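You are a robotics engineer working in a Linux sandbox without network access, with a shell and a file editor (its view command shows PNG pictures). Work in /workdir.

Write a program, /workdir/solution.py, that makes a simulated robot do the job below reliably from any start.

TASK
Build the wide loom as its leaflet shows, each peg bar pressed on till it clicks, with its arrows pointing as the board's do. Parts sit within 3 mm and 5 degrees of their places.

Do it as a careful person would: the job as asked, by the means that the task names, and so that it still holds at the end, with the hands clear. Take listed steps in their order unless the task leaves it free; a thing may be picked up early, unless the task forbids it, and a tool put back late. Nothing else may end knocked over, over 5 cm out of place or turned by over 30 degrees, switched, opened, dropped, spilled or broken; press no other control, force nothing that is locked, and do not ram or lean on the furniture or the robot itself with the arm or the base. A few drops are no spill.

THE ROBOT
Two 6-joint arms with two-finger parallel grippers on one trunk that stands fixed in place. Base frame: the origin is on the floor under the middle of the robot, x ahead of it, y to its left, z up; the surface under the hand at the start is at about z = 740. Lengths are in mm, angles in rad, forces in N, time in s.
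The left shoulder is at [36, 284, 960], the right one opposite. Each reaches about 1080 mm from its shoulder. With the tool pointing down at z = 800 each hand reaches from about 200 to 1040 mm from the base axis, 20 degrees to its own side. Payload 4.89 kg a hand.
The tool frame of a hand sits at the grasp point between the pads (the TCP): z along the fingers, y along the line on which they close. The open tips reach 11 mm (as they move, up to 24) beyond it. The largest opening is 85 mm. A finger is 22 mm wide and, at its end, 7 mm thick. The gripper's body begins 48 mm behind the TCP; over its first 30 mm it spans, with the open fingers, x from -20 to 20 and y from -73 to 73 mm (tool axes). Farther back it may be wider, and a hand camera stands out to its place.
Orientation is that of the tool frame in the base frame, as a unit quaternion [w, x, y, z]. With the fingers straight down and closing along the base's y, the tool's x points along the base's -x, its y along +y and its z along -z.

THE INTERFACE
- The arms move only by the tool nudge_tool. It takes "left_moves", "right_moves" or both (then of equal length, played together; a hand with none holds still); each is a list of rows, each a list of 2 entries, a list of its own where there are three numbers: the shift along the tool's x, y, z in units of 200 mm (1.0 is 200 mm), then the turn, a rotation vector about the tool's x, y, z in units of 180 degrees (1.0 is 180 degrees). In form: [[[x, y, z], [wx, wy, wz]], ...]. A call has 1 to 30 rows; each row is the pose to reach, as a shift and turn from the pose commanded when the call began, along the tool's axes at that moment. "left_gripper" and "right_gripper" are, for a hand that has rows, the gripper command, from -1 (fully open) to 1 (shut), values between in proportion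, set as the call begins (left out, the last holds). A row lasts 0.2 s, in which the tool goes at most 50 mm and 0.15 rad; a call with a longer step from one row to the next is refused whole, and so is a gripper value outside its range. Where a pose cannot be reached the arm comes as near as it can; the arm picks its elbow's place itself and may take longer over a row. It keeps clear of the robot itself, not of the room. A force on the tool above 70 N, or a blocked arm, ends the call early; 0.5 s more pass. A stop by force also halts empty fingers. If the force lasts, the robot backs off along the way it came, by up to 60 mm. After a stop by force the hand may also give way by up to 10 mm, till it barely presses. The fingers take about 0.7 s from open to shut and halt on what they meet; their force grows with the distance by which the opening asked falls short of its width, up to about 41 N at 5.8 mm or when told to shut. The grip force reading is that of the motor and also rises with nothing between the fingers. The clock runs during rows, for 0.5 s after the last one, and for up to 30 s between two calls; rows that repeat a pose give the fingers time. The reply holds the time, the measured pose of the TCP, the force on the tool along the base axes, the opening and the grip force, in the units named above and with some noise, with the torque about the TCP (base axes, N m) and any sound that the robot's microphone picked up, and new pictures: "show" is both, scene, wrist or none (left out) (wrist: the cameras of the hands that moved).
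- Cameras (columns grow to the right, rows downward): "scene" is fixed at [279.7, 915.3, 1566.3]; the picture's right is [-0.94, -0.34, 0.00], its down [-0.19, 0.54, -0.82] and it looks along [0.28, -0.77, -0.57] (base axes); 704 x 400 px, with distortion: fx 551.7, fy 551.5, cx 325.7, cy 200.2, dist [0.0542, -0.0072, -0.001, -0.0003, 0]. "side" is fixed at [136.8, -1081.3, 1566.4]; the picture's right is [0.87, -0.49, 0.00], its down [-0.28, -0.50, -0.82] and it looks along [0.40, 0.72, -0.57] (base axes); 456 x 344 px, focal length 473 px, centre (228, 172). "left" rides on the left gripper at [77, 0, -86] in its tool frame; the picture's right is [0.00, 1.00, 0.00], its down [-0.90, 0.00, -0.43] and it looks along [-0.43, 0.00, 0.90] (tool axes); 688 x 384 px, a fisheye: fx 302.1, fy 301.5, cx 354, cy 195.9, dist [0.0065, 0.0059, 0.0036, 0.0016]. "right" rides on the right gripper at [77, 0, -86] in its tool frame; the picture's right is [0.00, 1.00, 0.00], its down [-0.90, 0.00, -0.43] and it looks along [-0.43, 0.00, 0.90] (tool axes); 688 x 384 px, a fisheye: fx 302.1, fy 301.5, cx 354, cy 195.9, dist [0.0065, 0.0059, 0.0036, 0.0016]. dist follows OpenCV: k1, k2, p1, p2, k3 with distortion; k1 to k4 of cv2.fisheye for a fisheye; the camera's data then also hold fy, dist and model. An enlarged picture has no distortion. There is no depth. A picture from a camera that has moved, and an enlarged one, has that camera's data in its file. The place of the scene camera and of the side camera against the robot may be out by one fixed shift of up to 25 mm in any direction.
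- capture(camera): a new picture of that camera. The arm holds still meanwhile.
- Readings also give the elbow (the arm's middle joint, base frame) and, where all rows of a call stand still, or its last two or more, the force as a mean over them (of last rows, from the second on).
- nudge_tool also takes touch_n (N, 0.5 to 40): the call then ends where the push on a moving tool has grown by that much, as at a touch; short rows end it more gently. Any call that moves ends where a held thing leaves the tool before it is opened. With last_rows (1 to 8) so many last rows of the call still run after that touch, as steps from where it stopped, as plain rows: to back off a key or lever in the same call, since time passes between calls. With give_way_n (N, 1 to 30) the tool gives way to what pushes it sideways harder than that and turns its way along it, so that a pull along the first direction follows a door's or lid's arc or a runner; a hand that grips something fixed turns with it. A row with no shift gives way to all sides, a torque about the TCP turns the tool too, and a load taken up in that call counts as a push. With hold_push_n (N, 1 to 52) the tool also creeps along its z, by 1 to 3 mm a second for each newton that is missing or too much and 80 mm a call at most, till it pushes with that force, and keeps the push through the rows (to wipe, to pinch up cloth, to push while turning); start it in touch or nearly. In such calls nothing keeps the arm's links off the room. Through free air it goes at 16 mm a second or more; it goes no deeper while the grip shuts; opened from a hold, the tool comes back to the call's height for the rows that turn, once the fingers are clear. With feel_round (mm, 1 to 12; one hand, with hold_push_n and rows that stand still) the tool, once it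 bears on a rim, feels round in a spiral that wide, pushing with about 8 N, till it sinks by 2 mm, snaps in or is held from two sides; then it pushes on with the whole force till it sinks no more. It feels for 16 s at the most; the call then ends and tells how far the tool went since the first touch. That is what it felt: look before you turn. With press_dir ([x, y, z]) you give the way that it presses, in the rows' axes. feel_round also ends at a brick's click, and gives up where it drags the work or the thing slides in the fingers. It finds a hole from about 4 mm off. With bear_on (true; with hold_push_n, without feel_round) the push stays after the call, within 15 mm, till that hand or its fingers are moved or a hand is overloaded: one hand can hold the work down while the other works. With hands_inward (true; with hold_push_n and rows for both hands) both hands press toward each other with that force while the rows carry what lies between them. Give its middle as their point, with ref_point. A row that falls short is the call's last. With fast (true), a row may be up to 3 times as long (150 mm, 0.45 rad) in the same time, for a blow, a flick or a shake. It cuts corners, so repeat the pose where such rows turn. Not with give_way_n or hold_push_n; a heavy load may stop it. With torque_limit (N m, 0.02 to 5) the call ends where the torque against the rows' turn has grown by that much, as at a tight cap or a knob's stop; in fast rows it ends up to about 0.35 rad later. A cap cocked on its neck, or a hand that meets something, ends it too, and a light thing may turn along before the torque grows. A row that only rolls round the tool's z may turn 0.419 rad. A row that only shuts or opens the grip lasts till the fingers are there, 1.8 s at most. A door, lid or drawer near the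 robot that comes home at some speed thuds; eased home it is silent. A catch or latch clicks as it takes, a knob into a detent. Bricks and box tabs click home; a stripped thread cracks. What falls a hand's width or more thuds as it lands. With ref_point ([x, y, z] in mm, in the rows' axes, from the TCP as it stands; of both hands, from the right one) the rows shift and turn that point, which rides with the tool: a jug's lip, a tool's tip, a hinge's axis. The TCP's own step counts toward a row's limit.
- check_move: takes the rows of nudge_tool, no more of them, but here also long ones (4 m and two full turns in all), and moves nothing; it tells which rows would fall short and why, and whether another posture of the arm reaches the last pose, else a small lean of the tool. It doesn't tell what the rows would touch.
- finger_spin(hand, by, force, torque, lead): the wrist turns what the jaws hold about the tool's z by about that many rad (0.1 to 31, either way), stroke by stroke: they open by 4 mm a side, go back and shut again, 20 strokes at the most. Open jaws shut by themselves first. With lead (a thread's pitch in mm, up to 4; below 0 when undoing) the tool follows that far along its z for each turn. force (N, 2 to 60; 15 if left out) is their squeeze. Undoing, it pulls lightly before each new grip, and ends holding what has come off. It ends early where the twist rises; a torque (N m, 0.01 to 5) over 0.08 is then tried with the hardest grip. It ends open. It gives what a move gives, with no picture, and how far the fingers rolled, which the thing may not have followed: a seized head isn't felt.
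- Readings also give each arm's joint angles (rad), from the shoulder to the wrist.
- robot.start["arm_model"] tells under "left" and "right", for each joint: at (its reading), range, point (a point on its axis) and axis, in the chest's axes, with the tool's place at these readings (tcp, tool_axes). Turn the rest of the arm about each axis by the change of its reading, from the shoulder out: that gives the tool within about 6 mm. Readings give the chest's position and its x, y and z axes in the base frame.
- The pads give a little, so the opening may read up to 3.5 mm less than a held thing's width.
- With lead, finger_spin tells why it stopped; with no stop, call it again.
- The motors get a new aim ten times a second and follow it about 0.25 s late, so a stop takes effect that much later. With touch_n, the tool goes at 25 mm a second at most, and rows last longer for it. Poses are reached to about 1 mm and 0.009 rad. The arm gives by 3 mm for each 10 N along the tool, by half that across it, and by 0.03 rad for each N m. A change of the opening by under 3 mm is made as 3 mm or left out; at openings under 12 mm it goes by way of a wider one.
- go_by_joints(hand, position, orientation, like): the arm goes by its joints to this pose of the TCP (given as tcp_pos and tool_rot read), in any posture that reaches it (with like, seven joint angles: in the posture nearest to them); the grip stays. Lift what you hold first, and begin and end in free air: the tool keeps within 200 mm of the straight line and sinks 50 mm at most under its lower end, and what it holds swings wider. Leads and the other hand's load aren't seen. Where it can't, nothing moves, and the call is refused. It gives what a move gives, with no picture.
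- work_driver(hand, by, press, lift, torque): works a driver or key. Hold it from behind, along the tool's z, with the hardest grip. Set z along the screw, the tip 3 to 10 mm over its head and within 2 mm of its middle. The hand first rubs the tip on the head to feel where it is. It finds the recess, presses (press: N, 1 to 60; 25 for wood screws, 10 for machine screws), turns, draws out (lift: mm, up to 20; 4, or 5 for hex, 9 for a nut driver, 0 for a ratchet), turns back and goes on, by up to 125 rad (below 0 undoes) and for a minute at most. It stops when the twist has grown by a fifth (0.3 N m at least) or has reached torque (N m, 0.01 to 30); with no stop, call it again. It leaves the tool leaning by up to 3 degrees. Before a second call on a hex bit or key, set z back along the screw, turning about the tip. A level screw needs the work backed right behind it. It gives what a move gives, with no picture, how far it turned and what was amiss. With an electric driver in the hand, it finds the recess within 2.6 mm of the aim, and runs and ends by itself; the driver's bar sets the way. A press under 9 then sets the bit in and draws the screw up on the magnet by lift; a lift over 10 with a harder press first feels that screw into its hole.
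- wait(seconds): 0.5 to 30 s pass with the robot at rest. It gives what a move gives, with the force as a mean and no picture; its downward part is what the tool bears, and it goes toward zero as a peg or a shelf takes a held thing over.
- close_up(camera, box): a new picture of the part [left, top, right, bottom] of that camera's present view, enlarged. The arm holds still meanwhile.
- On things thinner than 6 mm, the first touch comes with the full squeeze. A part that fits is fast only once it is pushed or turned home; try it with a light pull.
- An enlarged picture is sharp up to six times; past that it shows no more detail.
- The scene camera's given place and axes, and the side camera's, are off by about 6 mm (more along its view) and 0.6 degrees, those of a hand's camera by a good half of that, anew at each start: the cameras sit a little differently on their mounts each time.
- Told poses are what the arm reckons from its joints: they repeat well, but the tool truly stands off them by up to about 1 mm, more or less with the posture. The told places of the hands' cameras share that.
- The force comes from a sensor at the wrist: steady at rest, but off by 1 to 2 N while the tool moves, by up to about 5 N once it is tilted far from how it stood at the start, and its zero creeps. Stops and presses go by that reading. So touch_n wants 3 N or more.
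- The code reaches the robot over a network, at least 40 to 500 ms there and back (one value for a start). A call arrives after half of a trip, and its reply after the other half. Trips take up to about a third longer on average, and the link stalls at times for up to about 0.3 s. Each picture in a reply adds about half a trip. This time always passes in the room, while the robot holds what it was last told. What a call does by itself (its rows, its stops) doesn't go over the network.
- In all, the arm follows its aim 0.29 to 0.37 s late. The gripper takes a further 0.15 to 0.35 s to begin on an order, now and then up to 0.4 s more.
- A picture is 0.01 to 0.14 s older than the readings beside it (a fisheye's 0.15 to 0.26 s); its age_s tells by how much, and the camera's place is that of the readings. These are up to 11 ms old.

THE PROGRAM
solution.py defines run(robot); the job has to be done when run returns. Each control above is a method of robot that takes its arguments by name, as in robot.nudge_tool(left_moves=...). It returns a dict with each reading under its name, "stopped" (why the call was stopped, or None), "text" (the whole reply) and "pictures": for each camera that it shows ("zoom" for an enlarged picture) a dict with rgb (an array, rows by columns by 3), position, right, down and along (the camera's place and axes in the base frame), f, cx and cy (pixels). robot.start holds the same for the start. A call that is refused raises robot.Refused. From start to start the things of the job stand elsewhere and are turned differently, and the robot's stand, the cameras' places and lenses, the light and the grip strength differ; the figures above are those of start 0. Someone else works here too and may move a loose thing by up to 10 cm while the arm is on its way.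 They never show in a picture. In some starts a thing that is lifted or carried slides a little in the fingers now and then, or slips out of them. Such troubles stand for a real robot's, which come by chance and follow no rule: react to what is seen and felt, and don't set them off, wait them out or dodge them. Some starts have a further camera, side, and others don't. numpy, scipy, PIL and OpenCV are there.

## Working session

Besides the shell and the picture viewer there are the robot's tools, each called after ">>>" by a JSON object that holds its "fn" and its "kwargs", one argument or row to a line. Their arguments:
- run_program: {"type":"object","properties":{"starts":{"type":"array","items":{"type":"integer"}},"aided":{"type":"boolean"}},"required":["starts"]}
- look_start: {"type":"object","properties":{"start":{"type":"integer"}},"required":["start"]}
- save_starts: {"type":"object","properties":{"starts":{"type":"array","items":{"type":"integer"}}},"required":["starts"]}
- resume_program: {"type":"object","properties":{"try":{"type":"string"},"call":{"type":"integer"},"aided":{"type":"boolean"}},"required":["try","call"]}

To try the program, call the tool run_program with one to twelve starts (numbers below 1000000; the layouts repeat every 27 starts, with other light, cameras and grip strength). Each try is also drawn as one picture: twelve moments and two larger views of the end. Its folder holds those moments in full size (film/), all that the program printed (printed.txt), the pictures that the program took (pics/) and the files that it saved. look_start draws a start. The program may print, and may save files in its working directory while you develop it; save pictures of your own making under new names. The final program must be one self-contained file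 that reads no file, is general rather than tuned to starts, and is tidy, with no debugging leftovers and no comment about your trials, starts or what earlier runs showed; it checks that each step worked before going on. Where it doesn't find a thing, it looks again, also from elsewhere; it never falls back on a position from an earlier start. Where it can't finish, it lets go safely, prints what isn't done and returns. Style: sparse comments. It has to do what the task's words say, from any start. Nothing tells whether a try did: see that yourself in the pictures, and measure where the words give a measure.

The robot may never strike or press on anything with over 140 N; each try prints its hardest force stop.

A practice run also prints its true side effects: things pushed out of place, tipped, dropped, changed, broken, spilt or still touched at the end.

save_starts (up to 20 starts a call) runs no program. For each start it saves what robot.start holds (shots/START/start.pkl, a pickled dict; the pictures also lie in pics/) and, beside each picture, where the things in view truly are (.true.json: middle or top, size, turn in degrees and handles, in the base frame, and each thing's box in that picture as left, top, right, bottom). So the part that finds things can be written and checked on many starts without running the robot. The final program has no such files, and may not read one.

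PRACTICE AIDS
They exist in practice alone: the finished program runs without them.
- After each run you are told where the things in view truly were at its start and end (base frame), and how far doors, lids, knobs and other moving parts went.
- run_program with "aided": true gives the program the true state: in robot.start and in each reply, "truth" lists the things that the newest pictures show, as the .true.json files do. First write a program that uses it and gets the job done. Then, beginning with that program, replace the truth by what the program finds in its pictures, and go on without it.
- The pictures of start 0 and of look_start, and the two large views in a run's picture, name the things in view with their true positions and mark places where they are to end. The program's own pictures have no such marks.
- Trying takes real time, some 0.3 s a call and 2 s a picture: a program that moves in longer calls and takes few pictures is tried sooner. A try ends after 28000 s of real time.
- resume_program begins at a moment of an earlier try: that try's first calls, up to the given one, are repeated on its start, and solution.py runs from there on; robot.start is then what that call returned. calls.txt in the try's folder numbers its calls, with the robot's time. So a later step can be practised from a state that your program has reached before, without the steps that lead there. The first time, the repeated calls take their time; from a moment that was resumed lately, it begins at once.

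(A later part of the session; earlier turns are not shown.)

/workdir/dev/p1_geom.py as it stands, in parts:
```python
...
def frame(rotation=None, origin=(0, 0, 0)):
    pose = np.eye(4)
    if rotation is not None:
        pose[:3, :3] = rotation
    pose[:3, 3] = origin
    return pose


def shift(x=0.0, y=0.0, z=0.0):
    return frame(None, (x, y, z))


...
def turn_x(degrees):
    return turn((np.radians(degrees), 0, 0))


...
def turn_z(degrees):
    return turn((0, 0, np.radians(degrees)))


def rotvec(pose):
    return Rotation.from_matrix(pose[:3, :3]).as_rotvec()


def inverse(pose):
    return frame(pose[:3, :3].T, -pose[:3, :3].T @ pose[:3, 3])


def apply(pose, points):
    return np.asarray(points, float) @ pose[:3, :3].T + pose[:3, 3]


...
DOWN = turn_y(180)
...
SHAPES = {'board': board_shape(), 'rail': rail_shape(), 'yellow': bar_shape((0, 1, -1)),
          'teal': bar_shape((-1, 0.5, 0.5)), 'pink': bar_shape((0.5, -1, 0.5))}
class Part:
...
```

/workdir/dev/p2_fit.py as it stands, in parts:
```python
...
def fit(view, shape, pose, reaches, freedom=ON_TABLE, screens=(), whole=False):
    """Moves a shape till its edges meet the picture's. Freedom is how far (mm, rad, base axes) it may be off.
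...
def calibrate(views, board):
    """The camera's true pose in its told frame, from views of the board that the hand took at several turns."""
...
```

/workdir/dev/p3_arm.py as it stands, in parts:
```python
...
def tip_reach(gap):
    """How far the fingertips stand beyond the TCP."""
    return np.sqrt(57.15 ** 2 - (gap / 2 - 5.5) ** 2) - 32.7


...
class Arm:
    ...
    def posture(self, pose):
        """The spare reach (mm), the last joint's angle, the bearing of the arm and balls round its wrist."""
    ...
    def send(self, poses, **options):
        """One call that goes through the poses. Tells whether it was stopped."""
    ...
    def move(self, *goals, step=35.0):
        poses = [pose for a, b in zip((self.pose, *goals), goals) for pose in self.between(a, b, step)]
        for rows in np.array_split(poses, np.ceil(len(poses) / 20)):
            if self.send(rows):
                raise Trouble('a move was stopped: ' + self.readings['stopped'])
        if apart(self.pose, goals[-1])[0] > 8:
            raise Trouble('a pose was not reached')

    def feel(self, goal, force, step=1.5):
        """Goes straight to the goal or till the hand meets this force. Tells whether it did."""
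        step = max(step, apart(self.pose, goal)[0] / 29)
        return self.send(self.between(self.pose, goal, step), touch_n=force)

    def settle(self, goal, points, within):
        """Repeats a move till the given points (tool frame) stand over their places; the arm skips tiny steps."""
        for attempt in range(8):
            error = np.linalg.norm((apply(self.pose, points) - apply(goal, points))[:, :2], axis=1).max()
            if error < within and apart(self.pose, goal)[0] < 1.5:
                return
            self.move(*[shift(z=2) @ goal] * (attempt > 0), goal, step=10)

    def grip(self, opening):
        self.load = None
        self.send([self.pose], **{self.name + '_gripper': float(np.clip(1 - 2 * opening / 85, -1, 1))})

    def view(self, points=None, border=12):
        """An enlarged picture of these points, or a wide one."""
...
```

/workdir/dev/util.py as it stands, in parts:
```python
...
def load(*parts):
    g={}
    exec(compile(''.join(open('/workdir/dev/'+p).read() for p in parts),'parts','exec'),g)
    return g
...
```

```bash
cd /workdir; cat dev/p3_arm.py; cat dev/e5.py; cat dev/util.py; cat tr.py; cat mont.py
```

```text
# ---------------------------------------------------------------- the arms

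class Trouble(Exception):
    """A step went wrong; the job lets go, looks again and carries on."""


def tip_reach(gap):
    """How far the fingertips stand beyond the TCP."""
    return np.sqrt(57.15 ** 2 - (gap / 2 - 5.5) ** 2) - 32.7


def hand_solids(gap):
    """The hand as its own camera sees it, in the tool frame."""
    tip, half = tip_reach(gap), gap / 2
    finger = [block((-12, half - 1, tip - 40), (12, half + 8.5, tip + 1)),
              block((-9, half, tip - 45), (9, half + 15, tip - 4)),
              np.vstack([block((-16, half - 5, tip - 46), (16, half + 28, tip - 36)), block((-22, 2, -70), (22, 75, -55))])]
    palm = np.vstack([block((-22, -28, -50), (22, 28, -44)), block((-38, -42, -72), (38, 42, -66))])
    return finger + [solid * (1, -1, 1) for solid in finger] + [palm]


def hand_balls(gap):
    """Balls (x, y, z, radius) that enclose the hand; those of the finger pads have no radius."""
    tip, half = tip_reach(gap), gap / 2
    side = [(x, half + y, tip - z, 0) for x in (-11, -4, 4, 11) for y in (0, 7) for z in (0, 6, 13, 21, 29, 37)]
    side += [(x, half + 13, tip - z, 0) for x in (-8, 0, 8) for z in (6, 13, 21, 29)]
    side += [(0, y, z, 15) for y, z in np.linspace((half + 12, tip - 46), (50 + gap / 10, -70), 4)] + [(0, 20, -72, 26)]
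    middle = [(0, 0, -z, 42) for z in (108, 135, 165, 195)] + [(0, 0, -242, 56), (0, 0, -270, 50)]
    middle += [(-41, 0, -82, 22), (-41, 0, -104, 22), (82, 0, -87, 26), (55, 0, -104, 10)]
    return np.vstack([side, np.array(side) * (1, -1, 1, 1), middle])


def fisheye_pixels(camera, local):
    radius = np.maximum(np.hypot(local[:, 0], local[:, 1]), 1e-6)
    angle = np.arctan2(radius, local[:, 2])
    angle = angle * (1 + sum(k * angle ** (2 * i + 2) for i, k in enumerate(camera['dist'][:4])))
    return local[:, :2] * (angle / radius)[:, None] * (camera['f'], camera['fy']) + (camera['cx'], camera['cy'])


class Arm:
    WIDE = (-195, -196, 195, 188)

    def __init__(self, robot, name, readings):
        self.robot, self.name, self.readings = robot, name, readings
        model = robot.start['arm_model'][name]
        joints = np.array(model['point']) + robot.start['chest position']
        axis = np.array(model['axis'][1])
        planar = joints - np.outer((joints - joints[0]) @ axis, axis)
        self.base = joints[0]
        self.upper, self.fore = np.linalg.norm(planar[3] - planar[1]), np.linalg.norm(planar[4] - planar[3])
        self.wrist = abs((joints[6] - joints[5]) @ model['axis'][5])
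        self.sideways = (joints[5] - joints[0]) @ axis
        self.length = (model['tcp'] + np.array(robot.start['chest position']) - joints[5]) @ model['tool_axes'][2]
        self.side = np.sign(self.base[1])
        self.level = 0.0
        self.camera = robot.start['pictures'][name]
        self.told_camera = inverse(self.pose) @ camera_pose(self.camera)
        self.mount = np.eye(4)
        self.load = None
        self.load_gap = 0.0

    @property
    def pose(self):
        """The tool's pose, its height counted so that the table lies at TABLE_Z."""
        w, x, y, z = self.readings[self.name + '_tool_rot']
        return frame(Rotation.from_quat([x, y, z, w]).as_matrix(), self.readings[self.name + '_tcp_pos'] - self.level * UP)

    @property
    def gap(self):
        return self.readings[self.name + '_finger_gap']

    @property
    def force(self):
        return np.array(self.readings[self.name + '_force'])

    @property
    def held(self):
        return Part(self.load.kind, self.pose @ self.load.pose)

    def posture(self, pose):
        """The spare reach (mm), the last joint's angle, the bearing of the arm and balls round its wrist."""
        centre = pose[:3, 3] - self.length * pose[:3, 2]
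        offset = centre - self.base
        bearing = np.arctan2(offset[1], offset[0]) - np.arcsin(self.sideways / max(np.hypot(*offset[:2]), 150))
        axis = np.array([-np.sin(bearing), np.cos(bearing), 0])
        link = unit(np.cross(pose[:3, 2], axis))
        joint = centre - self.wrist * link
        fore_end = joint - self.sideways * axis
        stretch = np.linalg.norm(fore_end - self.base)
        spare = min(self.upper + self.fore - 5 - stretch, stretch - 230)
        roll = np.arctan2(-link @ pose[:3, 1], -link @ pose[:3, 0])
        return spare, roll, bearing, np.array([[*joint, 56], [*fore_end, 60]])

    def reaches(self, pose):
        spare, roll = self.posture(pose)[:2]
        return spare > 0 and abs(roll) < 2.96

    def unwound(self, pose):
        """Position, lean and twist of a pose; the twist keeps count of the last joint's turn."""
        axis = np.cross(-UP, pose[:3, 2])
        lean = unit(axis) * np.arccos(np.clip(-pose[2, 2], -1, 1))
        twist = np.radians(heading(turn(-lean) @ pose @ DOWN))
        _, roll, bearing, _ = self.posture(pose)
        return np.array([*pose[:3, 3], *lean[:2], twist + 2 * np.pi * np.round((bearing + roll - twist) / (2 * np.pi))])

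    def between(self, start, end, step):
        a, b = self.unwound(start), self.unwound(end)
        turning = np.linalg.norm(b[3:5] - a[3:5]) + abs(b[5] - a[5])
        count = int(max(1, np.ceil(np.linalg.norm(b[:3] - a[:3]) / step), np.ceil(turning / 0.13)))
        return [shift(*v[:3]) @ turn((v[3], v[4], 0)) @ turn((0, 0, v[5])) @ DOWN for v in np.linspace(a, b, count + 1)[1:]]

    def send(self, poses, **options):
        """One call that goes through the poses. Tells whether it was stopped."""
        steps = [inverse(self.pose) @ pose for pose in poses]
        rows = [[(step[:3, 3] / 200).tolist(), (rotvec(step) / np.pi).tolist()] for step in steps]
        self.readings.update(self.robot.nudge_tool(**{self.name + '_moves': rows}, **options))
        if self.load and self.gap < self.load_gap - 5:
            raise Trouble('the part left the fingers')
        return bool(self.readings['stopped'])

    def move(self, *goals, step=35.0):
        poses = [pose for a, b in zip((self.pose, *goals), goals) for pose in self.between(a, b, step)]
        for rows in np.array_split(poses, np.ceil(len(poses) / 20)):
            if self.send(rows):
                raise Trouble('a move was stopped: ' + self.readings['stopped'])
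        if apart(self.pose, goals[-1])[0] > 8:
            raise Trouble('a pose was not reached')

    def feel(self, goal, force, step=1.5):
        """Goes straight to the goal or till the hand meets this force. Tells whether it did."""
        step = max(step, apart(self.pose, goal)[0] / 29)
        return self.send(self.between(self.pose, goal, step), touch_n=force)

    def settle(self, goal, points, within):
        """Repeats a move till the given points (tool frame) stand over their places; the arm skips tiny steps."""
        for attempt in range(8):
            error = np.linalg.norm((apply(self.pose, points) - apply(goal, points))[:, :2], axis=1).max()
            if error < within and apart(self.pose, goal)[0] < 1.5:
                return
            self.move(*[shift(z=2) @ goal] * (attempt > 0), goal, step=10)

    def grip(self, opening):
        self.load = None
        self.send([self.pose], **{self.name + '_gripper': float(np.clip(1 - 2 * opening / 85, -1, 1))})

    def view(self, points=None, border=12):
        """An enlarged picture of these points, or a wide one."""
        height, width = self.camera['rgb'].shape[:2]
        box = np.add(self.WIDE, (self.camera['cx'], self.camera['cy']) * 2)
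        if points is not None:
            pixels = fisheye_pixels(self.camera, apply(inverse(self.pose @ self.told_camera @ self.mount), points))
            box = np.concatenate([pixels.min(0) - border, pixels.max(0) + border])
        low = np.clip(box[:2], (60, 0), (width - 140, height - 80))
        high = np.clip(box[2:], low + 60, (width - 60, height))
        reply = self.robot.close_up(camera=self.name, box=[int(v) for v in (*low, *high)])
        picture = dict(reply['pictures']['zoom'])
        picture['position'] = picture['position'] - self.level * UP
        return View(picture, self.mount, [apply(self.pose, solid) for solid in hand_solids(self.gap)])

import pickle
def run(robot):
    readings=dict(robot.start)
    arms=[Arm(robot,n,readings) for n in ('left','right')]
    t=[t for t in robot.start['truth'] if t['name']=='loom board'][0]
    board=shift(t['centre'][0],t['centre'][1],740)@turn_z(t['yaw'])@shift(0,2.5,0)
    park=lambda a: shift(450,a.side*500,1050)@DOWN
    out={'survey':{},'cal':{},'board':board,'start':{k:v for k,v in robot.start.items()}}
    arms[1].move(park(arms[1]))
    for a in arms:
        V=[]
        for x,lean in ((500,0),(770,-8)):
            a.move(shift(x,a.side*230,1050)@turn_y(lean)@DOWN)
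            a.move(a.pose)
            V.append(a.view())
        out['survey'][a.name]=V
        V=[]
        for tw,z in ((0,980),(-90,900),(0,860),(90,900),(140,880)):
            p=shift(board[0,3],board[1,3],z)@turn_z(-a.side*tw)@DOWN@shift(-20)
            a.move(p); V.append(a.view())
            print(round(a.posture(a.pose)[1],2),readings[a.name+'_joint angles'][6],end=' | ')
        out['cal'][a.name]=V
        m,b,q=calibrate(V,board)
        print(a.name,m[:3,3].round(1),np.degrees(rotvec(m)).round(2),b[:2,3].round(1),round(q,2))
        a.move(shift(z=100)@a.pose,park(a))
    for k in ('survey','cal'):
        out[k]={n:[dict(v.__dict__,rgb=v.rgb.astype(np.uint8)) for v in V] for n,V in out[k].items()}
    pickle.dump(out,open('data.pkl','wb'))
import json,glob,cv2,numpy as np,sys,os
sys.path.insert(0,'/workdir')
from mont import mont
def load(*parts):
    g={}
    exec(compile(''.join(open('/workdir/dev/'+p).read() for p in parts),'parts','exec'),g)
    return g
def pic(f):
    d=json.load(open(f.replace('.png','.json')))
    d={k:(np.array(v) if isinstance(v,list) else v) for k,v in d.items()}
    d['rgb']=cv2.imread(f)[:,:,::-1].copy()
    return d
def ortho(view,pose,xr,yr,z,res):
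    xs=np.arange(xr[0],xr[1],res);ys=np.arange(yr[1],yr[0],-res)
    P=np.stack(list(np.meshgrid(xs,ys))+[np.full((len(ys),len(xs)),z)],-1)
    W=P@pose[:3,:3].T+pose[:3,3]
    return view.sample(view.project(W))[:,:,::-1].astype(np.uint8)
import json,glob,sys
def things(s):
    out={}
    for f in sorted(glob.glob(f'shots/{s}/pics/*.true.json')):
        for t in json.load(open(f))['things']:
            out[(t['name'],tuple(t.get('centre',t.get('top',[]))))]=t
    return list(out.values())
if __name__=='__main__':
    for s in sys.argv[1:]:
        print('==',s)
        for t in things(s):
            print({k:v for k,v in t.items() if k!='box'})
import cv2,sys,numpy as np
def mont(files,out,cols,w=None,rot=False):
    ims=[cv2.imread(f) if isinstance(f,str) else f for f in files]
    if rot: ims=[i[::-1,::-1] for i in ims]
    if w: ims=[cv2.resize(i,(w,int(i.shape[0]*w/i.shape[1])),interpolation=cv2.INTER_AREA) for i in ims]
    H=max(i.shape[0] for i in ims);W=max(i.shape[1] for i in ims)
    rows=(len(ims)+cols-1)//cols
    o=np.zeros((H*rows,W*cols,3),np.uint8)
    for k,i in enumerate(ims):
        o[k//cols*H:k//cols*H+i.shape[0],k%cols*W:k%cols*W+i.shape[1]]=i
    cv2.imwrite(out,o)
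if __name__=='__main__':
    mont(sys.argv[4:],sys.argv[1],int(sys.argv[2]),int(sys.argv[3]) or None)
```

View /workdir/start0/pics/000_scene.png

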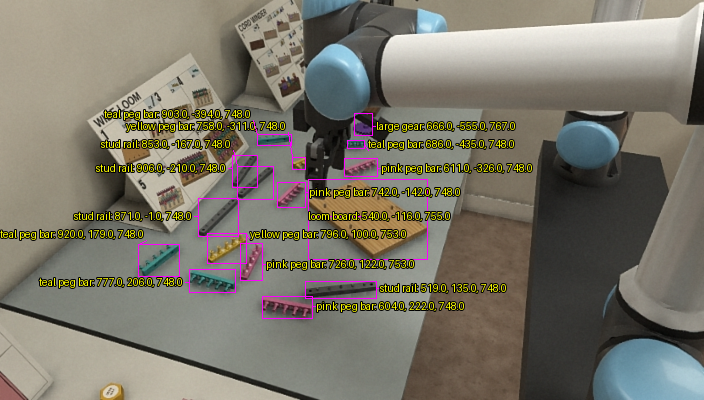

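```bash
cd /workdir; ls runs; ls runs/010_start16 runs/010_start16/pics; python tr.py 16 | head -40; ls pics
```

```text
003_start2
004_start2
005_start7
006_start2
007_start2
008_start2
009_start10
010_start16
runs/010_start16:
calls.txt
data.pkl
film
film.png
pics
printed.txt
solution.py

runs/010_start16/pics:
000_left.json
000_left.png
000_right.json
000_right.png
000_scene.json
000_scene.png
000_side.json
000_side.png
004_zoom.json
004_zoom.png
008_zoom.json
008_zoom.png
011_zoom.json
011_zoom.png
013_zoom.json
013_zoom.png
016_zoom.json
016_zoom.png
018_zoom.json
018_zoom.png
021_zoom.json
021_zoom.png
027_zoom.json
027_zoom.png
031_zoom.json
031_zoom.png
033_zoom.json
033_zoom.png
036_zoom.json
036_zoom.png
038_zoom.json
038_zoom.png
041_zoom.json
041_zoom.png
043_zoom.json
043_zoom.png
== 16
{'name': 'loom board', 'centre': [760.0, -75.0, 755.0], 'size': [250.0, 165.0, 30.0], 'yaw': -90.0, 'tilt': 0, 'foot_top_z': [740.0, 770.0]}
{'name': 'stud rail', 'centre': [898.0, -64.0, 748.0], 'size': [16.0, 144.0, 17.0], 'yaw': -14.0, 'tilt': 0, 'foot_top_z': [740.0, 757.0]}
{'name': 'stud rail', 'centre': [885.0, 137.0, 748.0], 'size': [16.0, 144.0, 17.0], 'yaw': 89.0, 'tilt': 0, 'foot_top_z': [740.0, 757.0]}
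{'name': 'stud rail', 'centre': [956.0, -138.0, 748.0], 'size': [16.0, 144.0, 17.0], 'yaw': -4.0, 'tilt': 0, 'foot_top_z': [740.0, 757.0]}
{'name': 'stud rail', 'centre': [960.0, 24.0, 748.0], 'size': [16.0, 144.0, 17.0], 'yaw': 8.0, 'tilt': 0, 'foot_top_z': [740.0, 757.0]}
{'name': 'pink peg bar', 'centre': [711.0, -353.0, 748.0], 'size': [99.0, 16.0, 26.0], 'yaw': 73.0, 'tilt': 90, 'foot_top_z': [740.0, 756.0]}
{'name': 'pink peg bar', 'centre': [931.0, 227.0, 748.0], 'size': [99.0, 16.0, 26.0], 'yaw': 74.0, 'tilt': 90, 'foot_top_z': [740.0, 756.0]}
{'name': 'teal peg bar', 'centre': [527.0, -174.0, 748.0], 'size': [99.0, 16.0, 26.0], 'yaw': -50.0, 'tilt': 90, 'foot_top_z': [740.0, 756.0]}
{'name': 'teal peg bar', 'centre': [778.0, 311.0, 748.0], 'size': [99.0, 16.0, 26.0], 'yaw': 9.0, 'tilt': 90, 'foot_top_z': [740.0, 756.0]}
{'name': 'yellow peg bar', 'centre': [829.0, -309.0, 748.0], 'size': [99.0, 16.0, 26.0], 'yaw': 131.0, 'tilt': 90, 'foot_top_z': [740.0, 756.0]}
{'name': 'yellow peg bar', 'centre': [820.0, 229.0, 748.0], 'size': [99.0, 16.0, 26.0], 'yaw': 14.0, 'tilt': 90, 'foot_top_z': [740.0, 756.0]}
{'name': 'teal peg bar', 'centre': [1049.0, -285.0, 748.0], 'size': [99.0, 16.0, 26.0], 'yaw': -170.0, 'tilt': 90, 'foot_top_z': [740.0, 756.0]}
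{'name': 'teal peg bar', 'centre': [631.0, 142.0, 748.0], 'size': [99.0, 16.0, 26.0], 'yaw': -96.0, 'tilt': 90, 'foot_top_z': [740.0, 756.0]}
{'name': 'pink peg bar', 'centre': [723.0, 191.0, 753.0], 'size': [99.0, 16.0, 26.0], 'yaw': 91.0, 'tilt': 0, 'foot_top_z': [740.0, 766.0]}
{'name': 'pink peg bar', 'centre': [605.0, 4.0, 748.0], 'size': [99.0, 16.0, 26.0], 'yaw': 48.0, 'tilt': 90, 'foot_top_z': [740.0, 756.0]}
{'name': 'large gear', 'centre': [716.0, -505.0, 767.0], 'size': [77.0, 77.0, 53.0], 'yaw': -90.0, 'tilt': 0, 'foot_top_z': [740.0, 793.0]}
a.png
b.png
c.png
m0.png
m1.png
m2.png
```

```bash
cd /workdir/dev; cat > e6.py <<'EOF'

def truth_pose(t):
    x,y,_=t['centre']
    if t['name']=='loom board': return shift(x,y,740)@turn_z(t['yaw'])@shift(0,2.5,0)
    if t['name']=='stud rail': return shift(x,y,740)@turn_z(t['yaw']+90)
    if t['tilt']<10: return shift(x,y,740)@turn_z(t['yaw'])
    return shift(x,y,748)@turn_z(t['yaw'])@turn_x(90)@shift(0,0,-13)
def show(p): return np.round(p[:3,3],2).tolist(), np.round(np.degrees(rotvec(p)),2).tolist()
def run(robot):
    readings=dict(robot.start)
    a,b=[Arm(robot,n,readings) for n in ('left','right')]
    board=shift(760,-75,740)@turn_z(-90)@shift(0,2.5,0)
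    b.move(shift(450,-500,1050)@DOWN)
    V=[]
    for tw,z in ((0,980),(-90,900),(0,860),(90,900),(140,880)):
        p=shift(board[0,3],board[1,3],z)@turn_z(-a.side*tw)@DOWN@shift(-20)
        a.move(p); V.append(a.view())
    a.mount,board,q=calibrate(V,board)
    print('cal',show(a.mount),show(board),q)
    def best(cands):
        return min(cands,key=lambda g:abs(a.posture(g)[1]))
    placed=[]
    def install(kind,pose,targets,grasps,opening,gap):
        nonlocal board
        g=best([pose@x for x in grasps]); rel=inverse(pose)@g
        up=lambda p,z: frame(p[:3,:3],(p[0,3],p[1,3],z))
        a.move(up(a.pose,900),up(g,900),shift(z=45)@g); a.grip(opening)
        v=a.view(apply(pose,SHAPES[kind].corners),25)
        pose,q,n=fit(v,SHAPES[kind],pose,(4,2,1,1))
        print('fit',kind,show(pose),q,n)
        g=pose@rel
        a.move(shift(z=22)@g); a.settle(shift(z=22)@g,[(0,0,0)],0.5)
        print('touch',a.feel(g,6,4)); 
        a.grip(0); print('gap',a.gap,show(inverse(g)@a.pose))
        a.load=Part(kind,inverse(a.pose)@pose); a.load_gap=a.gap
        t=min(targets,key=lambda t:abs(a.posture(t@rel)[1]))
        a.move(up(a.pose,880),up(t@rel,880),shift(z=14)@t@inverse(a.load.pose))
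        a.move(a.pose)
        v=a.view()
        held,q,n=fit(v,SHAPES[kind],a.held.pose,(3,2,1,1),(2,2,0.7,0.02,0.02,0.03))
        print('held',show(inverse(a.held.pose)@held),q,n)
        nb,q,n=fit(v,SHAPES['board'],board,(3,2,1,1),screens=Part(kind,held).solids+[s for p in placed for s in p.solids])
        print('board',show(inverse(board)@nb),q,n)
        for p in placed:
            np_,q,n=fit(v,p.shape,p.pose,(2,1,1),screens=Part(kind,held).solids)
            print(' placed',p.kind,show(inverse(nb@inverse(board)@p.pose)@np_),q,n)
        t=nb@inverse(board)@t
        a.load.pose=inverse(a.pose)@held
        seat=t@inverse(a.load.pose)
        pts=apply(a.load.pose,[(-50,0,0),(50,0,0)])
        a.settle(shift(z=13 if kind=='rail' else 8)@seat,pts,0.5)
        print('before',show(inverse(t)@a.held.pose),a.force)
        s=a.feel(shift(z=-3)@seat,8,1.0)
        print('felt',s,show(inverse(t)@a.held.pose),a.force,readings['text'][:300])
        a.view()
        if kind!='rail':
            for f in (20,35,50):
                a.send([a.pose]*8,hold_push_n=f)
                print('press',f,show(inverse(t)@a.held.pose),a.force,a.gap,readings['text'][:600])
                if 'click' in readings['text']: break
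            a.view()
        a.grip(opening)
        a.move(shift(z=50)@a.pose)
        v=a.view()
        p,q,n=fit(v,SHAPES[kind],t,(3,2,1,1),(3,3,3,0.05,0.05,0.05))
        print('after',show(inverse(t)@p),q,n)
        placed.append(Part(kind,t))
    rg=[turn_z(k)@shift(z=2.5+tip_reach(16))@DOWN for k in (0,180)]
    for (x,y,yaw),place in (((885,137,89),-75),((898,-64,-14),-25)):
        install('rail',shift(x,y,740)@turn_z(yaw+90),[board@shift(place,0,20)@turn_z(k) for k in (90,-90)],rg,28,16)
    bg=[shift(-0.55,0,25.3-4+tip_reach(47.3))@turn_z(k)@DOWN for k in (90,-90)]
    install('pink',shift(723,191,740)@turn_z(91),[board@shift(-55,48,31.5)],bg,53,47.3)
EOF
cat p1_geom.py p2_fit.py p3_arm.py e6.py > ../solution.py
```

```text
(no output)
```

>>> {"fn": "run_program", "kwargs": {
  "starts": [16],
  "aided": true
}}

```text
start 16: the program crashed; ended at 54 s after 27 calls; force stops 0; side effects: none; picture: runs/011_start16/film.png
truly, at the start (base frame, mm): loom board middle [760.0, -75.0, 755.0], turned -90.0 degrees; stud rail middle [898.0, -64.0, 748.0], turned -14.0 degrees; stud rail middle [885.0, 137.0, 748.0], turned 89.0 degrees; stud rail middle [956.0, -138.0, 748.0], turned -4.0 degrees; stud rail middle [960.0, 24.0, 748.0], turned 8.0 degrees; pink peg bar middle [711.0, -353.0, 748.0], turned 73.0 degrees; pink peg bar middle [931.0, 227.0, 748.0], turned 74.0 degrees; teal peg bar middle [527.0, -174.0, 748.0], turned -50.0 degrees; teal peg bar middle [778.0, 311.0, 748.0], turned 9.0 degrees; yellow peg bar middle [829.0, -309.0, 748.0], turned 131.0 degrees; yellow peg bar middle [820.0, 229.0, 748.0], turned 14.0 degrees; teal peg bar middle [1049.0, -285.0, 748.0], turned -170.0 degrees; teal peg bar middle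 [631.0, 142.0, 748.0], turned -96.0 degrees; pink peg bar middle [723.0, 191.0, 753.0], turned 91.0 degrees; pink peg bar middle [605.0, 4.0, 748.0], turned 48.0 degrees; large gear middle [716.0, -505.0, 767.0], turned -90.0 degrees
truly, at the end (base frame, mm): loom board middle [760.0, -75.0, 755.0], turned -90.0 degrees; stud rail middle [898.0, -64.0, 748.0], turned -14.0 degrees; stud rail middle [762.0, 0.0, 768.0], turned 91.0 degrees; stud rail middle [956.0, -138.0, 748.0], turned -4.0 degrees; stud rail middle [960.0, 24.0, 748.0], turned 8.0 degrees; pink peg bar middle [711.0, -353.0, 748.0], turned 73.0 degrees; pink peg bar middle [931.0, 227.0, 748.0], turned 74.0 degrees; teal peg bar middle [527.0, -174.0, 748.0], turned -50.0 degrees; teal peg bar middle [778.0, 311.0, 748.0], turned 9.0 degrees; yellow peg bar middle [829.0, -309.0, 748.0], turned 131.0 degrees; yellow peg bar middle [820.0, 229.0, 748.0], turned 14.0 degrees; teal peg bar middle [1049.0, -285.0, 748.0], turned -170.0 degrees; teal peg bar middle [631.0, 142.0, 748.0], turned -96.0 degrees; pink peg bar middle [723.0, 191.0, 753.0], turned 91.0 degrees; pink peg bar middle [605.0, 4.0, 748.0], turned 48.0 degrees; loom leaflet middle [1099.0, -26.0, 873.0], turned -91.0 degrees
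cal ([-0.56, 1.81, 0.89], [0.12, 0.09, 0.04]) ([763.22, -74.3, 740.0], [0.0, 0.0, -89.35]) 1.0
fit rail ([886.16, 137.1, 739.99], [0.0, -0.0, 179.33]) 0.5142857142857142 315
touch False
gap 15.9 ([0.16, -0.1, 0.19], [-0.34, 0.12, -0.1])
held ([0.41, 0.51, -0.25], [0.03, 0.46, 0.09]) 0.762589928057554 139
board ([0.46, 0.15, 0.0], [0.0, -0.0, -0.03]) 1.0 113
before ([0.26, -0.26, 13.94], [0.02, 0.35, 0.17]) [ 0.  -0.4 -0.1]
felt False ([-0.35, 0.3, -0.26], [0.14, 0.58, 0.17]) [-0.1 -0.4  4.6] clock: 45.5
left_tcp_pos: [763.1, 0.4, 786.7]
left_tool_rot: [0.0, -0.007, 1.0, 0.002]
left_force: [-0.1, -0.4, 4.6]
left_wrist_torque: [0.01, -0.4, 0.02]
left_finger_gap: 15.9
left_grip_force: 36.7
left_joint angles: [0.375, 0.983, 0.0, 1.026, 2.007, 1.574, 0.389]
left_elbow: [386.8, 284.1, 1196.1]
after ([0.46, 1.46, 7.07], [-1.38, -5.81, 0.05]) 0.4212218649517685 311
Traceback (most recent call last):
  File "solution.py", line 569, in run
    install('rail',shift(x,y,740)@turn_z(yaw+90),[board@shift(place,0,20)@turn_z(k) for k in (90,-90)],rg,28,16)
    ~~~~~~~^^^^^^^^^^^^^^^^^^^^^^^^^^^^^^^^^^^^^^^^^^^^^^^^^^^^^^^^^^^^^^^^^^^^^^^^^^^^^^^^^^^^^^^^^^^^^^^^^^^^^
  File "solution.py", line 526, in install
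    a.move(up(a.pose,900),up(g,900),shift(z=45)@g); a.grip(opening)
    ~~~~~~^^^^^^^^^^^^^^^^^^^^^^^^^^^^^^^^^^^^^^^^
  File "solution.py", line 468, in move
    raise Trouble('a pose was not reached')
<run_path>.Trouble: a pose was not reached
```

```bash
cd /workdir; cut -c1-200 runs/011_start16/calls.txt | tail -18; ls runs/011_start16/pics/*zoom.png; python mont.py pics/a.png 2 600 $(ls runs/011_start16/pics/*zoom.png | tail -4)
```

```text
10 20.7 s nudge_tool
11 21.0 s close_up
12 24.7 s nudge_tool
13 28.0 s nudge_tool
14 30.0 s nudge_tool
15 30.4 s close_up
16 31.8 s nudge_tool
17 34.0 s nudge_tool
18 35.6 s nudge_tool
19 39.3 s nudge_tool
20 40.5 s nudge_tool
21 40.9 s close_up
22 45.5 s nudge_tool
23 45.9 s close_up
24 48.2 s nudge_tool
25 49.6 s nudge_tool
26 49.9 s close_up
27 53.5 s nudge_tool
runs/011_start16/pics/004_zoom.png
runs/011_start16/pics/006_zoom.png
runs/011_start16/pics/009_zoom.png
runs/011_start16/pics/011_zoom.png
runs/011_start16/pics/014_zoom.png
runs/011_start16/pics/019_zoom.png
runs/011_start16/pics/027_zoom.png
runs/011_start16/pics/030_zoom.png
runs/011_start16/pics/033_zoom.png
```

View /workdir/pics/a.png

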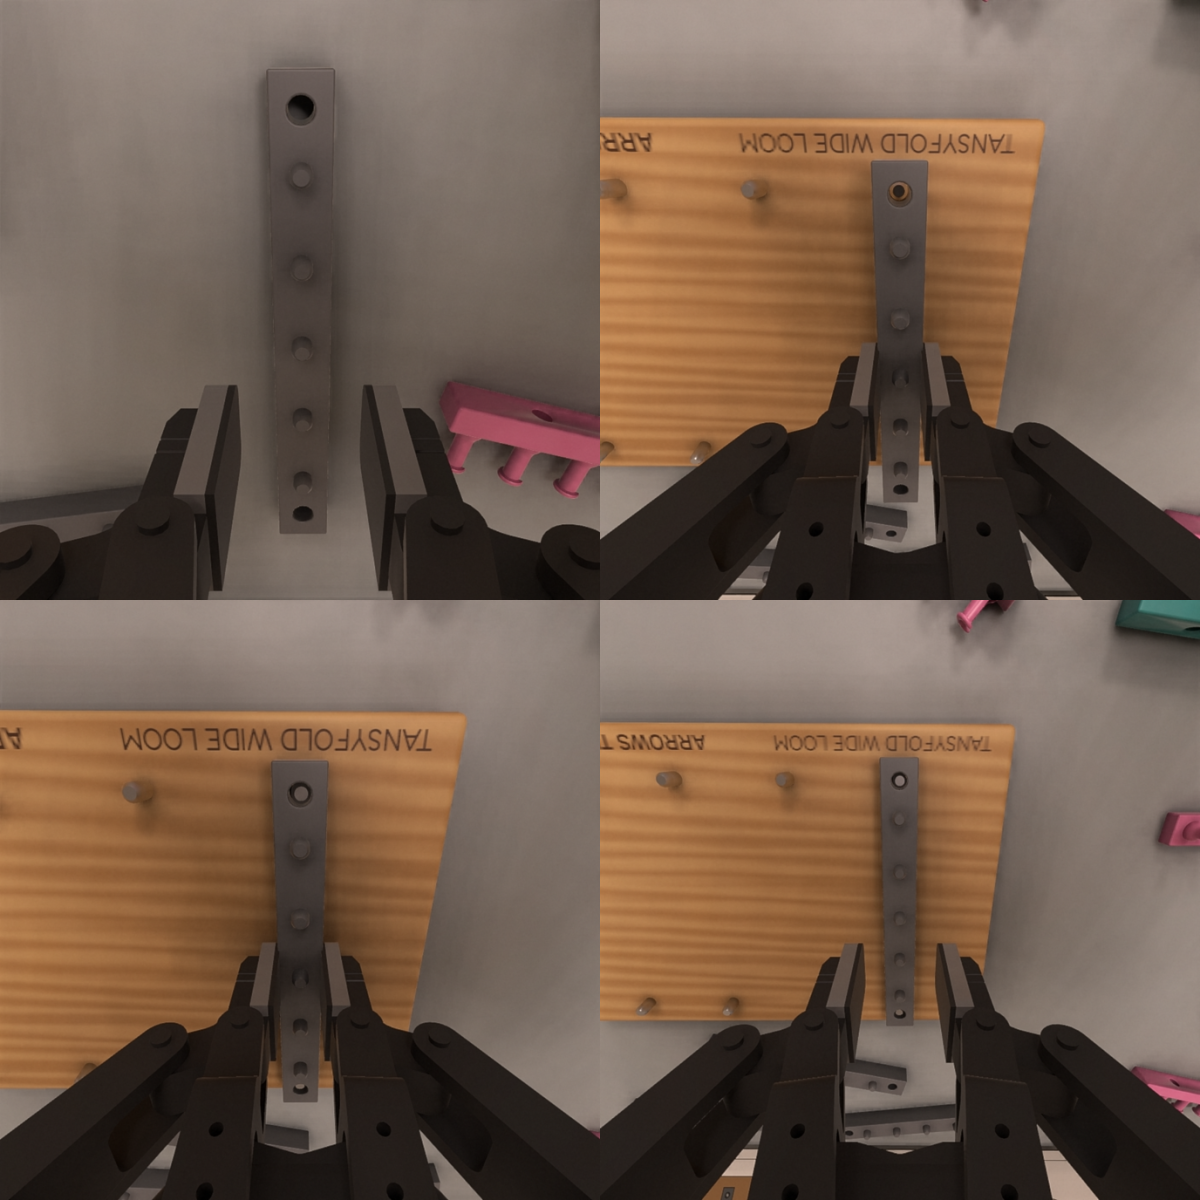

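```bash
cd /workdir; python tr.py 0 | grep -E "board|rail|'tilt': 0" | cut -c1-130; cd dev; python - <<'EOF'
s=open('e6.py').read()
s=s.replace("for n in ('left','right')]","for n in ('right','left')]").replace("b.move(shift(450,-500,1050)@DOWN)","b.move(shift(450,500,1050)@DOWN)")
s=s.replace("board=shift(760,-75,740)@turn_z(-90)@shift(0,2.5,0)","""T=robot.start['truth']
    near=lambda x,y: truth_pose(min(T,key=lambda t:np.hypot(t['centre'][0]-x,t['centre'][1]-y)))
    board=near(540,-116)""")
s=s.replace("for (x,y,yaw),place in (((885,137,89),-75),((898,-64,-14),-25)):","for (x,y),place in (((519,135),-75),((853,-167),-25)):")
s=s.replace("shift(x,y,740)@turn_z(yaw+90),[board","near(x,y),[board")
s=s.replace("shift(723,191,740)@turn_z(91)","near(726,122)")
open('e6.py','w').write(s)
EOF
cat p1_geom.py p2_fit.py p3_arm.py e6.py > ../solution.py
```

```text
{'name': 'loom board', 'centre': [540.0, -116.0, 755.0], 'size': [250.0, 165.0, 30.0], 'yaw': -34.0, 'tilt': 0, 'foot_top_z': [740
{'name': 'stud rail', 'centre': [853.0, -167.0, 748.0], 'size': [16.0, 144.0, 17.0], 'yaw': -9.0, 'tilt': 0, 'foot_top_z': [740.0,
{'name': 'stud rail', 'centre': [871.0, -1.0, 748.0], 'size': [16.0, 144.0, 17.0], 'yaw': 175.0, 'tilt': 0, 'foot_top_z': [740.0, 
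{'name': 'stud rail', 'centre': [906.0, -210.0, 748.0], 'size': [16.0, 144.0, 17.0], 'yaw': 5.0, 'tilt': 0, 'foot_top_z': [740.0, 
{'name': 'stud rail', 'centre': [519.0, 135.0, 748.0], 'size': [16.0, 144.0, 17.0], 'yaw': 118.0, 'tilt': 0, 'foot_top_z': [740.0,
{'name': 'pink peg bar', 'centre': [726.0, 122.0, 753.0], 'size': [99.0, 16.0, 26.0], 'yaw': -84.0, 'tilt': 0, 'foot_top_z': [740.
{'name': 'yellow peg bar', 'centre': [796.0, 100.0, 753.0], 'size': [99.0, 16.0, 26.0], 'yaw': -113.0, 'tilt': 0, 'foot_top_z': [7
{'name': 'large gear', 'centre': [666.0, -555.0, 767.0], 'size': [77.0, 77.0, 53.0], 'yaw': -90.0, 'tilt': 0, 'foot_top_z': [740.0
```

>>> {"fn": "run_program", "kwargs": {
  "starts": [0],
  "aided": true
}}

```text
start 0: the program crashed; ended at 111 s after 69 calls; force stops 0; side effects: wl bar2 is still touched; picture: runs/012_start0/film.png
truly, at the start (base frame, mm): loom board middle [540.0, -116.0, 755.0], turned -34.0 degrees; stud rail middle [853.0, -167.0, 748.0], turned -9.0 degrees; stud rail middle [871.0, -1.0, 748.0], turned 175.0 degrees; stud rail middle [906.0, -210.0, 748.0], turned 5.0 degrees; stud rail middle [519.0, 135.0, 748.0], turned 118.0 degrees; pink peg bar middle [742.0, -142.0, 748.0], turned -99.0 degrees; pink peg bar middle [726.0, 122.0, 753.0], turned -84.0 degrees; teal peg bar middle [686.0, -435.0, 748.0], turned -159.0 degrees; teal peg bar middle [777.0, 206.0, 748.0], turned 179.0 degrees; yellow peg bar middle [758.0, -311.0, 748.0], turned -119.0 degrees; yellow peg bar middle [796.0, 100.0, 753.0], turned -113.0 degrees; teal peg bar middle [903.0, -394.0, 748.0], turned 32.0 degrees; teal peg bar middle [920.0, 179.0, 748.0], turned 78.0 degrees; pink peg bar middle [604.0, 222.0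, 748.0], turned -175.0 degrees; pink peg bar middle [611.0, -326.0, 748.0], turned -126.0 degrees; large gear middle [666.0, -555.0, 767.0], turned -90.0 degrees
truly, at the end (base frame, mm): loom board middle [539.0, -116.0, 780.0], turned -34.0 degrees; stud rail middle [520.0, -100.0, 794.0], turned -34.0 degrees; stud rail middle [871.0, -1.0, 748.0], turned 175.0 degrees; stud rail middle [906.0, -210.0, 748.0], turned 5.0 degrees; stud rail middle [479.0, -71.0, 795.0], turned 145.0 degrees; pink peg bar middle [742.0, -142.0, 748.0], turned -99.0 degrees; pink peg bar middle [522.0, -43.0, 811.0], turned -34.0 degrees; teal peg bar middle [686.0, -435.0, 748.0], turned -159.0 degrees; teal peg bar middle [777.0, 206.0, 748.0], turned 179.0 degrees; yellow peg bar middle [758.0, -311.0, 748.0], turned -119.0 degrees; yellow peg bar middle [796.0, 100.0, 753.0], turned -113.0 degrees; teal peg bar middle [903.0, -394.0, 748.0], turned 32.0 degrees; teal peg bar middle [920.0, 179.0, 748.0], turned 78.0 degrees; pink peg bar middle [604.0, 222.0, 748.0], turned -175.0 degrees; pink peg bar middle [611.0, -326.0, 748.0], turned -126.0 degrees
eft_mean force: [-0.15, -0.51, -0.08]
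left_wrist_torque: [0.08, -0.05, 0.02]
left_finger_gap: 85.1
left_grip_force: 0.0
left_joint angles: [-0.546, -0.26, 0.0, 2.033, 1.772, 1.571, -0.546]
left_elbow: [-29.9, 357.0, 1370.8]
right_tcp_pos: [523.9, -42.2, 814.4]
right_tool_rot: [0.005, -0.468, 0.884, 0.004]
right_force: [-5.0, -2.8, 21.6]
right_mean force: [-3.82, -2.41, 17.56]
right_wrist_torque: [-0.15, 0.2, 0.01]
right_finger_gap: 47.4
right_grip_force: 40.8
right_joint angles:
press 35 ([0.03, 1.53, -6.47], [0.37, -0.36, 0.26]) [-5.4 -0.7 32.9] 47.4 clock: 100.4
left_tcp_pos: [448.9, 500.0, 1050.1]
left_tool_rot: [0.0, 0.0, 1.0, 0.0]
left_force: [-0.2, -0.5, 0.0]
left_mean force: [-0.16, -0.52, -0.1]
left_wrist_torque: [0.07, -0.03, 0.01]
left_finger_gap: 85.1
left_grip_force: 0.1
left_joint angles: [-0.546, -0.26, 0.0, 2.033, 1.772, 1.571, -0.546]
left_elbow: [-29.9, 357.0, 1370.8]
right_tcp_pos: [524.6, -41.2, 807.5]
right_tool_rot: [0.008, -0.468, 0.884, 0.004]
right_force: [-5.4, -0.7, 32.9]
right_mean force: [-4.65, -2.41, 29.25]
right_wrist_torque: [-0.14, 0.21, -0.02]
right_finger_gap: 47.4
right_grip_force: 41.1
right_joint angles
press 50 ([0.19, 2.0, -7.97], [0.37, -0.36, 0.26]) [-9.1 -3.1 50.3] 47.4 clock: 102.8
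left_tcp_pos: [448.5, 499.9, 1050.6]
left_tool_rot: [0.0, 0.0, 1.0, 0.0]
left_force: [-0.1, -0.5, -0.1]
left_mean force: [-0.16, -0.52, -0.1]
left_wrist_torque: [0.06, -0.01, 0.02]
left_finger_gap: 85.1
left_grip_force: 0.1
left_joint angles: [-0.546, -0.26, 0.0, 2.033, 1.772, 1.571, -0.546]
left_elbow: [-29.9, 357.0, 1370.8]
right_tcp_pos: [525.0, -40.9, 806.0]
right_tool_rot: [0.008, -0.468, 0.884, 0.004]
right_force: [-9.1, -3.1, 50.3]
right_mean force: [-8.88, -3.07, 47.33]
right_wrist_torque: [-0.25, 0.42, -0.01]
right_finger_gap: 47.4
right_grip_force: 40.8
right_joint angle
Traceback (most recent call last):
  File "solution.py", line 573, in run
    install('pink',near(726,122),[board@shift(-55,48,31.5)],bg,53,47.3)
    ~~~~~~~^^^^^^^^^^^^^^^^^^^^^^^^^^^^^^^^^^^^^^^^^^^^^^^^^^^^^^^^^^^^
  File "solution.py", line 564, in install
    a.move(shift(z=50)@a.pose)
    ~~~~~~^^^^^^^^^^^^^^^^^^^^
  File "solution.py", line 468, in move
    raise Trouble('a pose was not reached')
<run_path>.Trouble: a pose was not reached
```

```bash
cd /workdir; grep -v -E "^(left_|right_|chest)" runs/012_start0/printed.txt | cut -c1-220; tail -12 runs/012_start0/calls.txt; python mont.py pics/a.png 3 460 $(ls runs/012_start0/pics/*zoom.png | tail -6)
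```

```text
cal ([2.07, -0.98, 6.33], [-0.04, -0.12, -0.06]) ([542.41, -113.08, 740.0], [0.0, 0.0, -34.53]) 0.9980478282088824
fit rail ([519.98, 135.8, 740.01], [0.0, 0.0, -151.75]) 0.5777777777777777 315
touch False
gap 16.0 ([-0.19, -0.32, 0.0], [-0.14, 0.08, 0.01])
held ([0.11, -0.21, 0.31], [-0.01, 0.54, -0.02]) 0.581081081081081 148
board ([-0.41, -0.68, 0.0], [0.0, -0.0, -0.03]) 1.0 111
before ([-0.27, 0.16, 13.62], [0.18, 0.72, -0.17]) [ 0.2 -0.1 -0.9]
felt True ([-0.67, -0.35, 0.32], [-0.18, 0.53, 0.09]) [0.3 0.1 0.7] clock: 44.1
r
after ([1.53, 1.32, 9.1], [2.14, -5.8, 0.33]) 0.6412698412698413 315
fit rail ([854.09, -166.41, 740.01], [0.0, -0.0, 81.2]) 0.5333333333333333 315
touch False
gap 16.0 ([-0.14, -0.19, 0.41], [0.01, 0.16, -0.03])
held ([0.42, -0.25, 0.27], [0.01, -0.63, -0.14]) 0.5753424657534246 146
board ([0.12, -0.45, 0.02], [0.0, -0.0, -0.08]) 0.9197530864197531 162
 placed rail ([-1.02, 0.15, -0.02], [-0.0, -0.0, -0.13]) 0.5743589743589743 195
before ([-0.09, 0.38, 12.66], [0.14, -0.07, 0.12]) [ 0.8  0.  -0.4]
felt True ([0.6, -0.22, 0.36], [-0.33, -0.47, 0.13]) [-0.7  0.   0.6] clock: 74.0
after ([-1.94, -0.85, 9.62], [-1.91, 6.31, 0.5]) 0.6571428571428571 315
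fit pink ([727.76, 123.05, 740.0], [-0.0, -0.0, -83.77]) 0.9850746268656716 335
touch False
gap 47.4 ([0.34, -0.36, 0.19], [-0.1, -0.35, 0.15])
held ([-0.07, -0.04, 0.12], [-0.31, -0.24, -0.16]) 0.9913793103448276 232
board ([-0.19, 0.44, -0.0], [-0.0, -0.0, 0.05]) 1.0 108
 placed rail ([-0.16, 0.49, -0.0], [-0.0, 0.0, -0.29]) 0.4272300469483568 213
 placed rail ([-0.59, -1.52, 0.0], [0.0, -0.0, -1.1]) 0.5721153846153846 208
before ([0.03, 0.11, 7.93], [0.17, 0.0, -0.35]) [ 0.7 -0.7  0.1]
felt True ([0.21, 0.17, 1.93], [0.07, -0.2, 0.27]) [0.7 0.2 0.5] clock: 95.6
press 20 ([-0.1, 0.08, 0.43], [0.07, -0.2, 0.27]) [-5.  -2.8 21.6] 47.4 clock: 98.1
press 35 ([0.03, 1.53, -6.47], [0.37, -0.36, 0.26]) [-5.4 -0.7 32.9] 47.4 clock: 100.4
press 50 ([0.19, 2.0, -7.97], [0.37, -0.36, 0.26]) [-9.1 -3.1 50.3] 47.4 clock: 102.8
Traceback (most recent call last):
  File "solution.py", line 573, in run
    install('pink',near(726,122),[board@shift(-55,48,31.5)],bg,53,47.3)
    ~~~~~~~^^^^^^^^^^^^^^^^^^^^^^^^^^^^^^^^^^^^^^^^^^^^^^^^^^^^^^^^^^^^
  File "solution.py", line 564, in install
    a.move(shift(z=50)@a.pose)
    ~~~~~~^^^^^^^^^^^^^^^^^^^^
  File "solution.py", line 468, in move
    raise Trouble('a pose was not reached')
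<run_path>.Trouble: a pose was not reached
58 90.5 s nudge_tool
59 91.5 s nudge_tool
60 91.6 s close_up
61 92.7 s nudge_tool
62 95.6 s nudge_tool
63 95.7 s close_up
64 98.1 s nudge_tool
65 100.4 s nudge_tool
66 102.8 s nudge_tool
67 102.9 s close_up
68 109.5 s nudge_tool
69 110.7 s nudge_tool
```

View /workdir/pics/a.png

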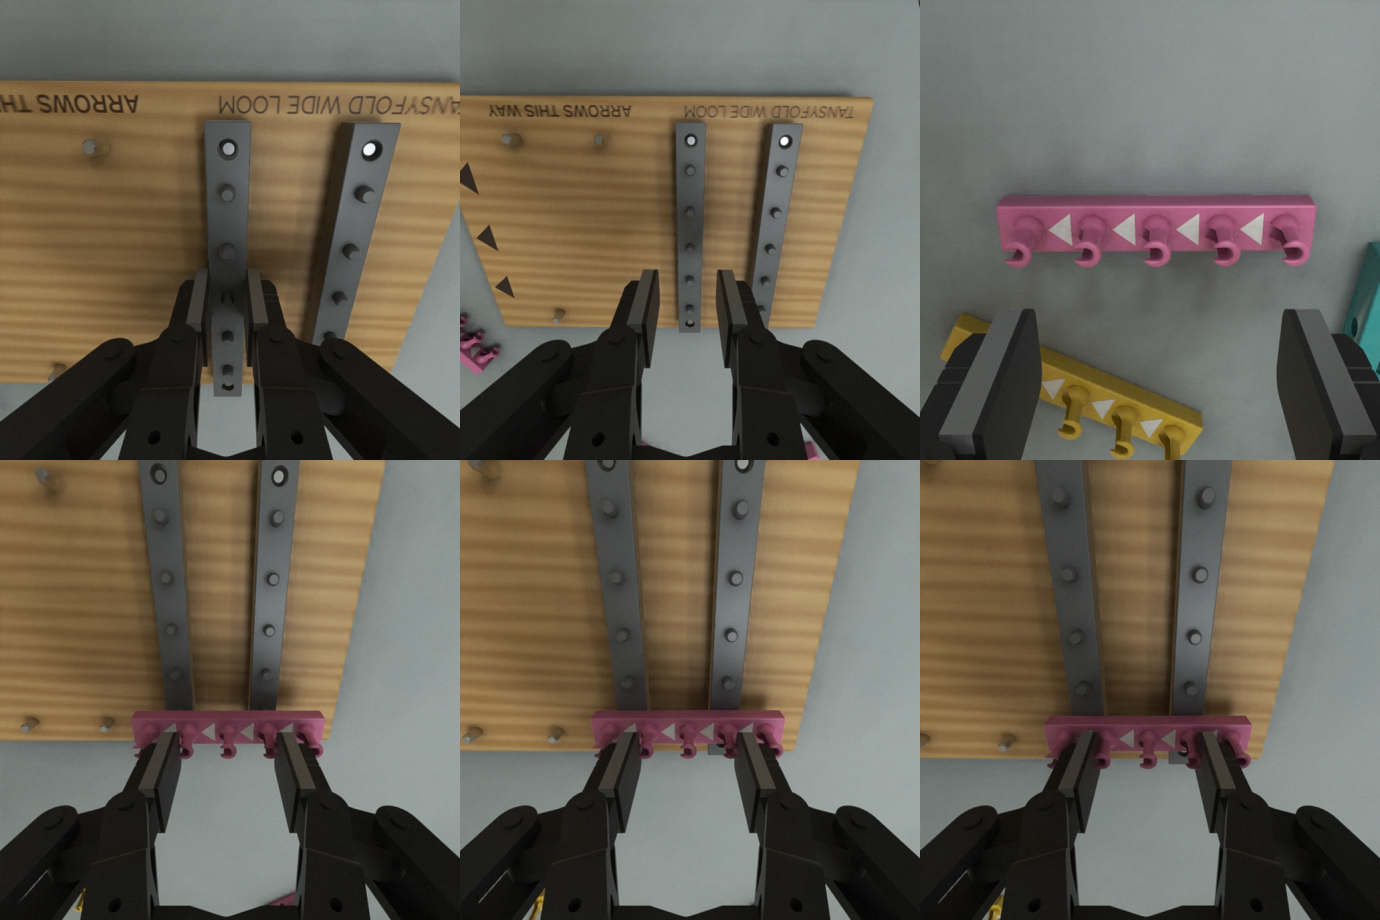

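```bash
cd /workdir/dev; cat > e7.py <<'EOF'

def extra(r): return [l for l in r['text'].split('\n') if not l.startswith(('left_','right_','chest','clock'))]
def run(robot):
    readings=dict(robot.start)
    print([k for k in readings])
    class A(Arm):
        def __init__(s): s.robot,s.name,s.readings,s.level,s.load=robot,'right',readings,0.0,None; s.base=np.array([60,-420,960.]); s.length=200;s.sideways=0;s.wrist=100;s.upper=s.fore=420
    a=A()
    z0=a.pose[2,3]-7.93
    a.feel(shift(z=-11)@a.pose,6,1.0); print(a.pose[2,3]-z0,a.force,extra(readings))
    for f in (8,11,14,17,20,23):
        a.send([a.pose]*6,hold_push_n=f); print(f,round(a.pose[2,3]-z0,2),a.force,extra(readings))
    print([k for k in readings])
    a.send([a.pose]*2); print(round(a.pose[2,3]-z0,2),a.force,extra(readings))
    a.grip(53); print(a.gap,round(a.pose[2,3]-z0,2),a.force,extra(readings))
    a.feel(shift(z=20)@a.pose,6,2.0);print(a.gap,round(a.pose[2,3]-z0,2),a.force,extra(readings))
    robot.close_up(camera='right',box=[250,100,450,300])
EOF
cat p1_geom.py p2_fit.py p3_arm.py e7.py > ../solution.py
```

```text
(no output)
```

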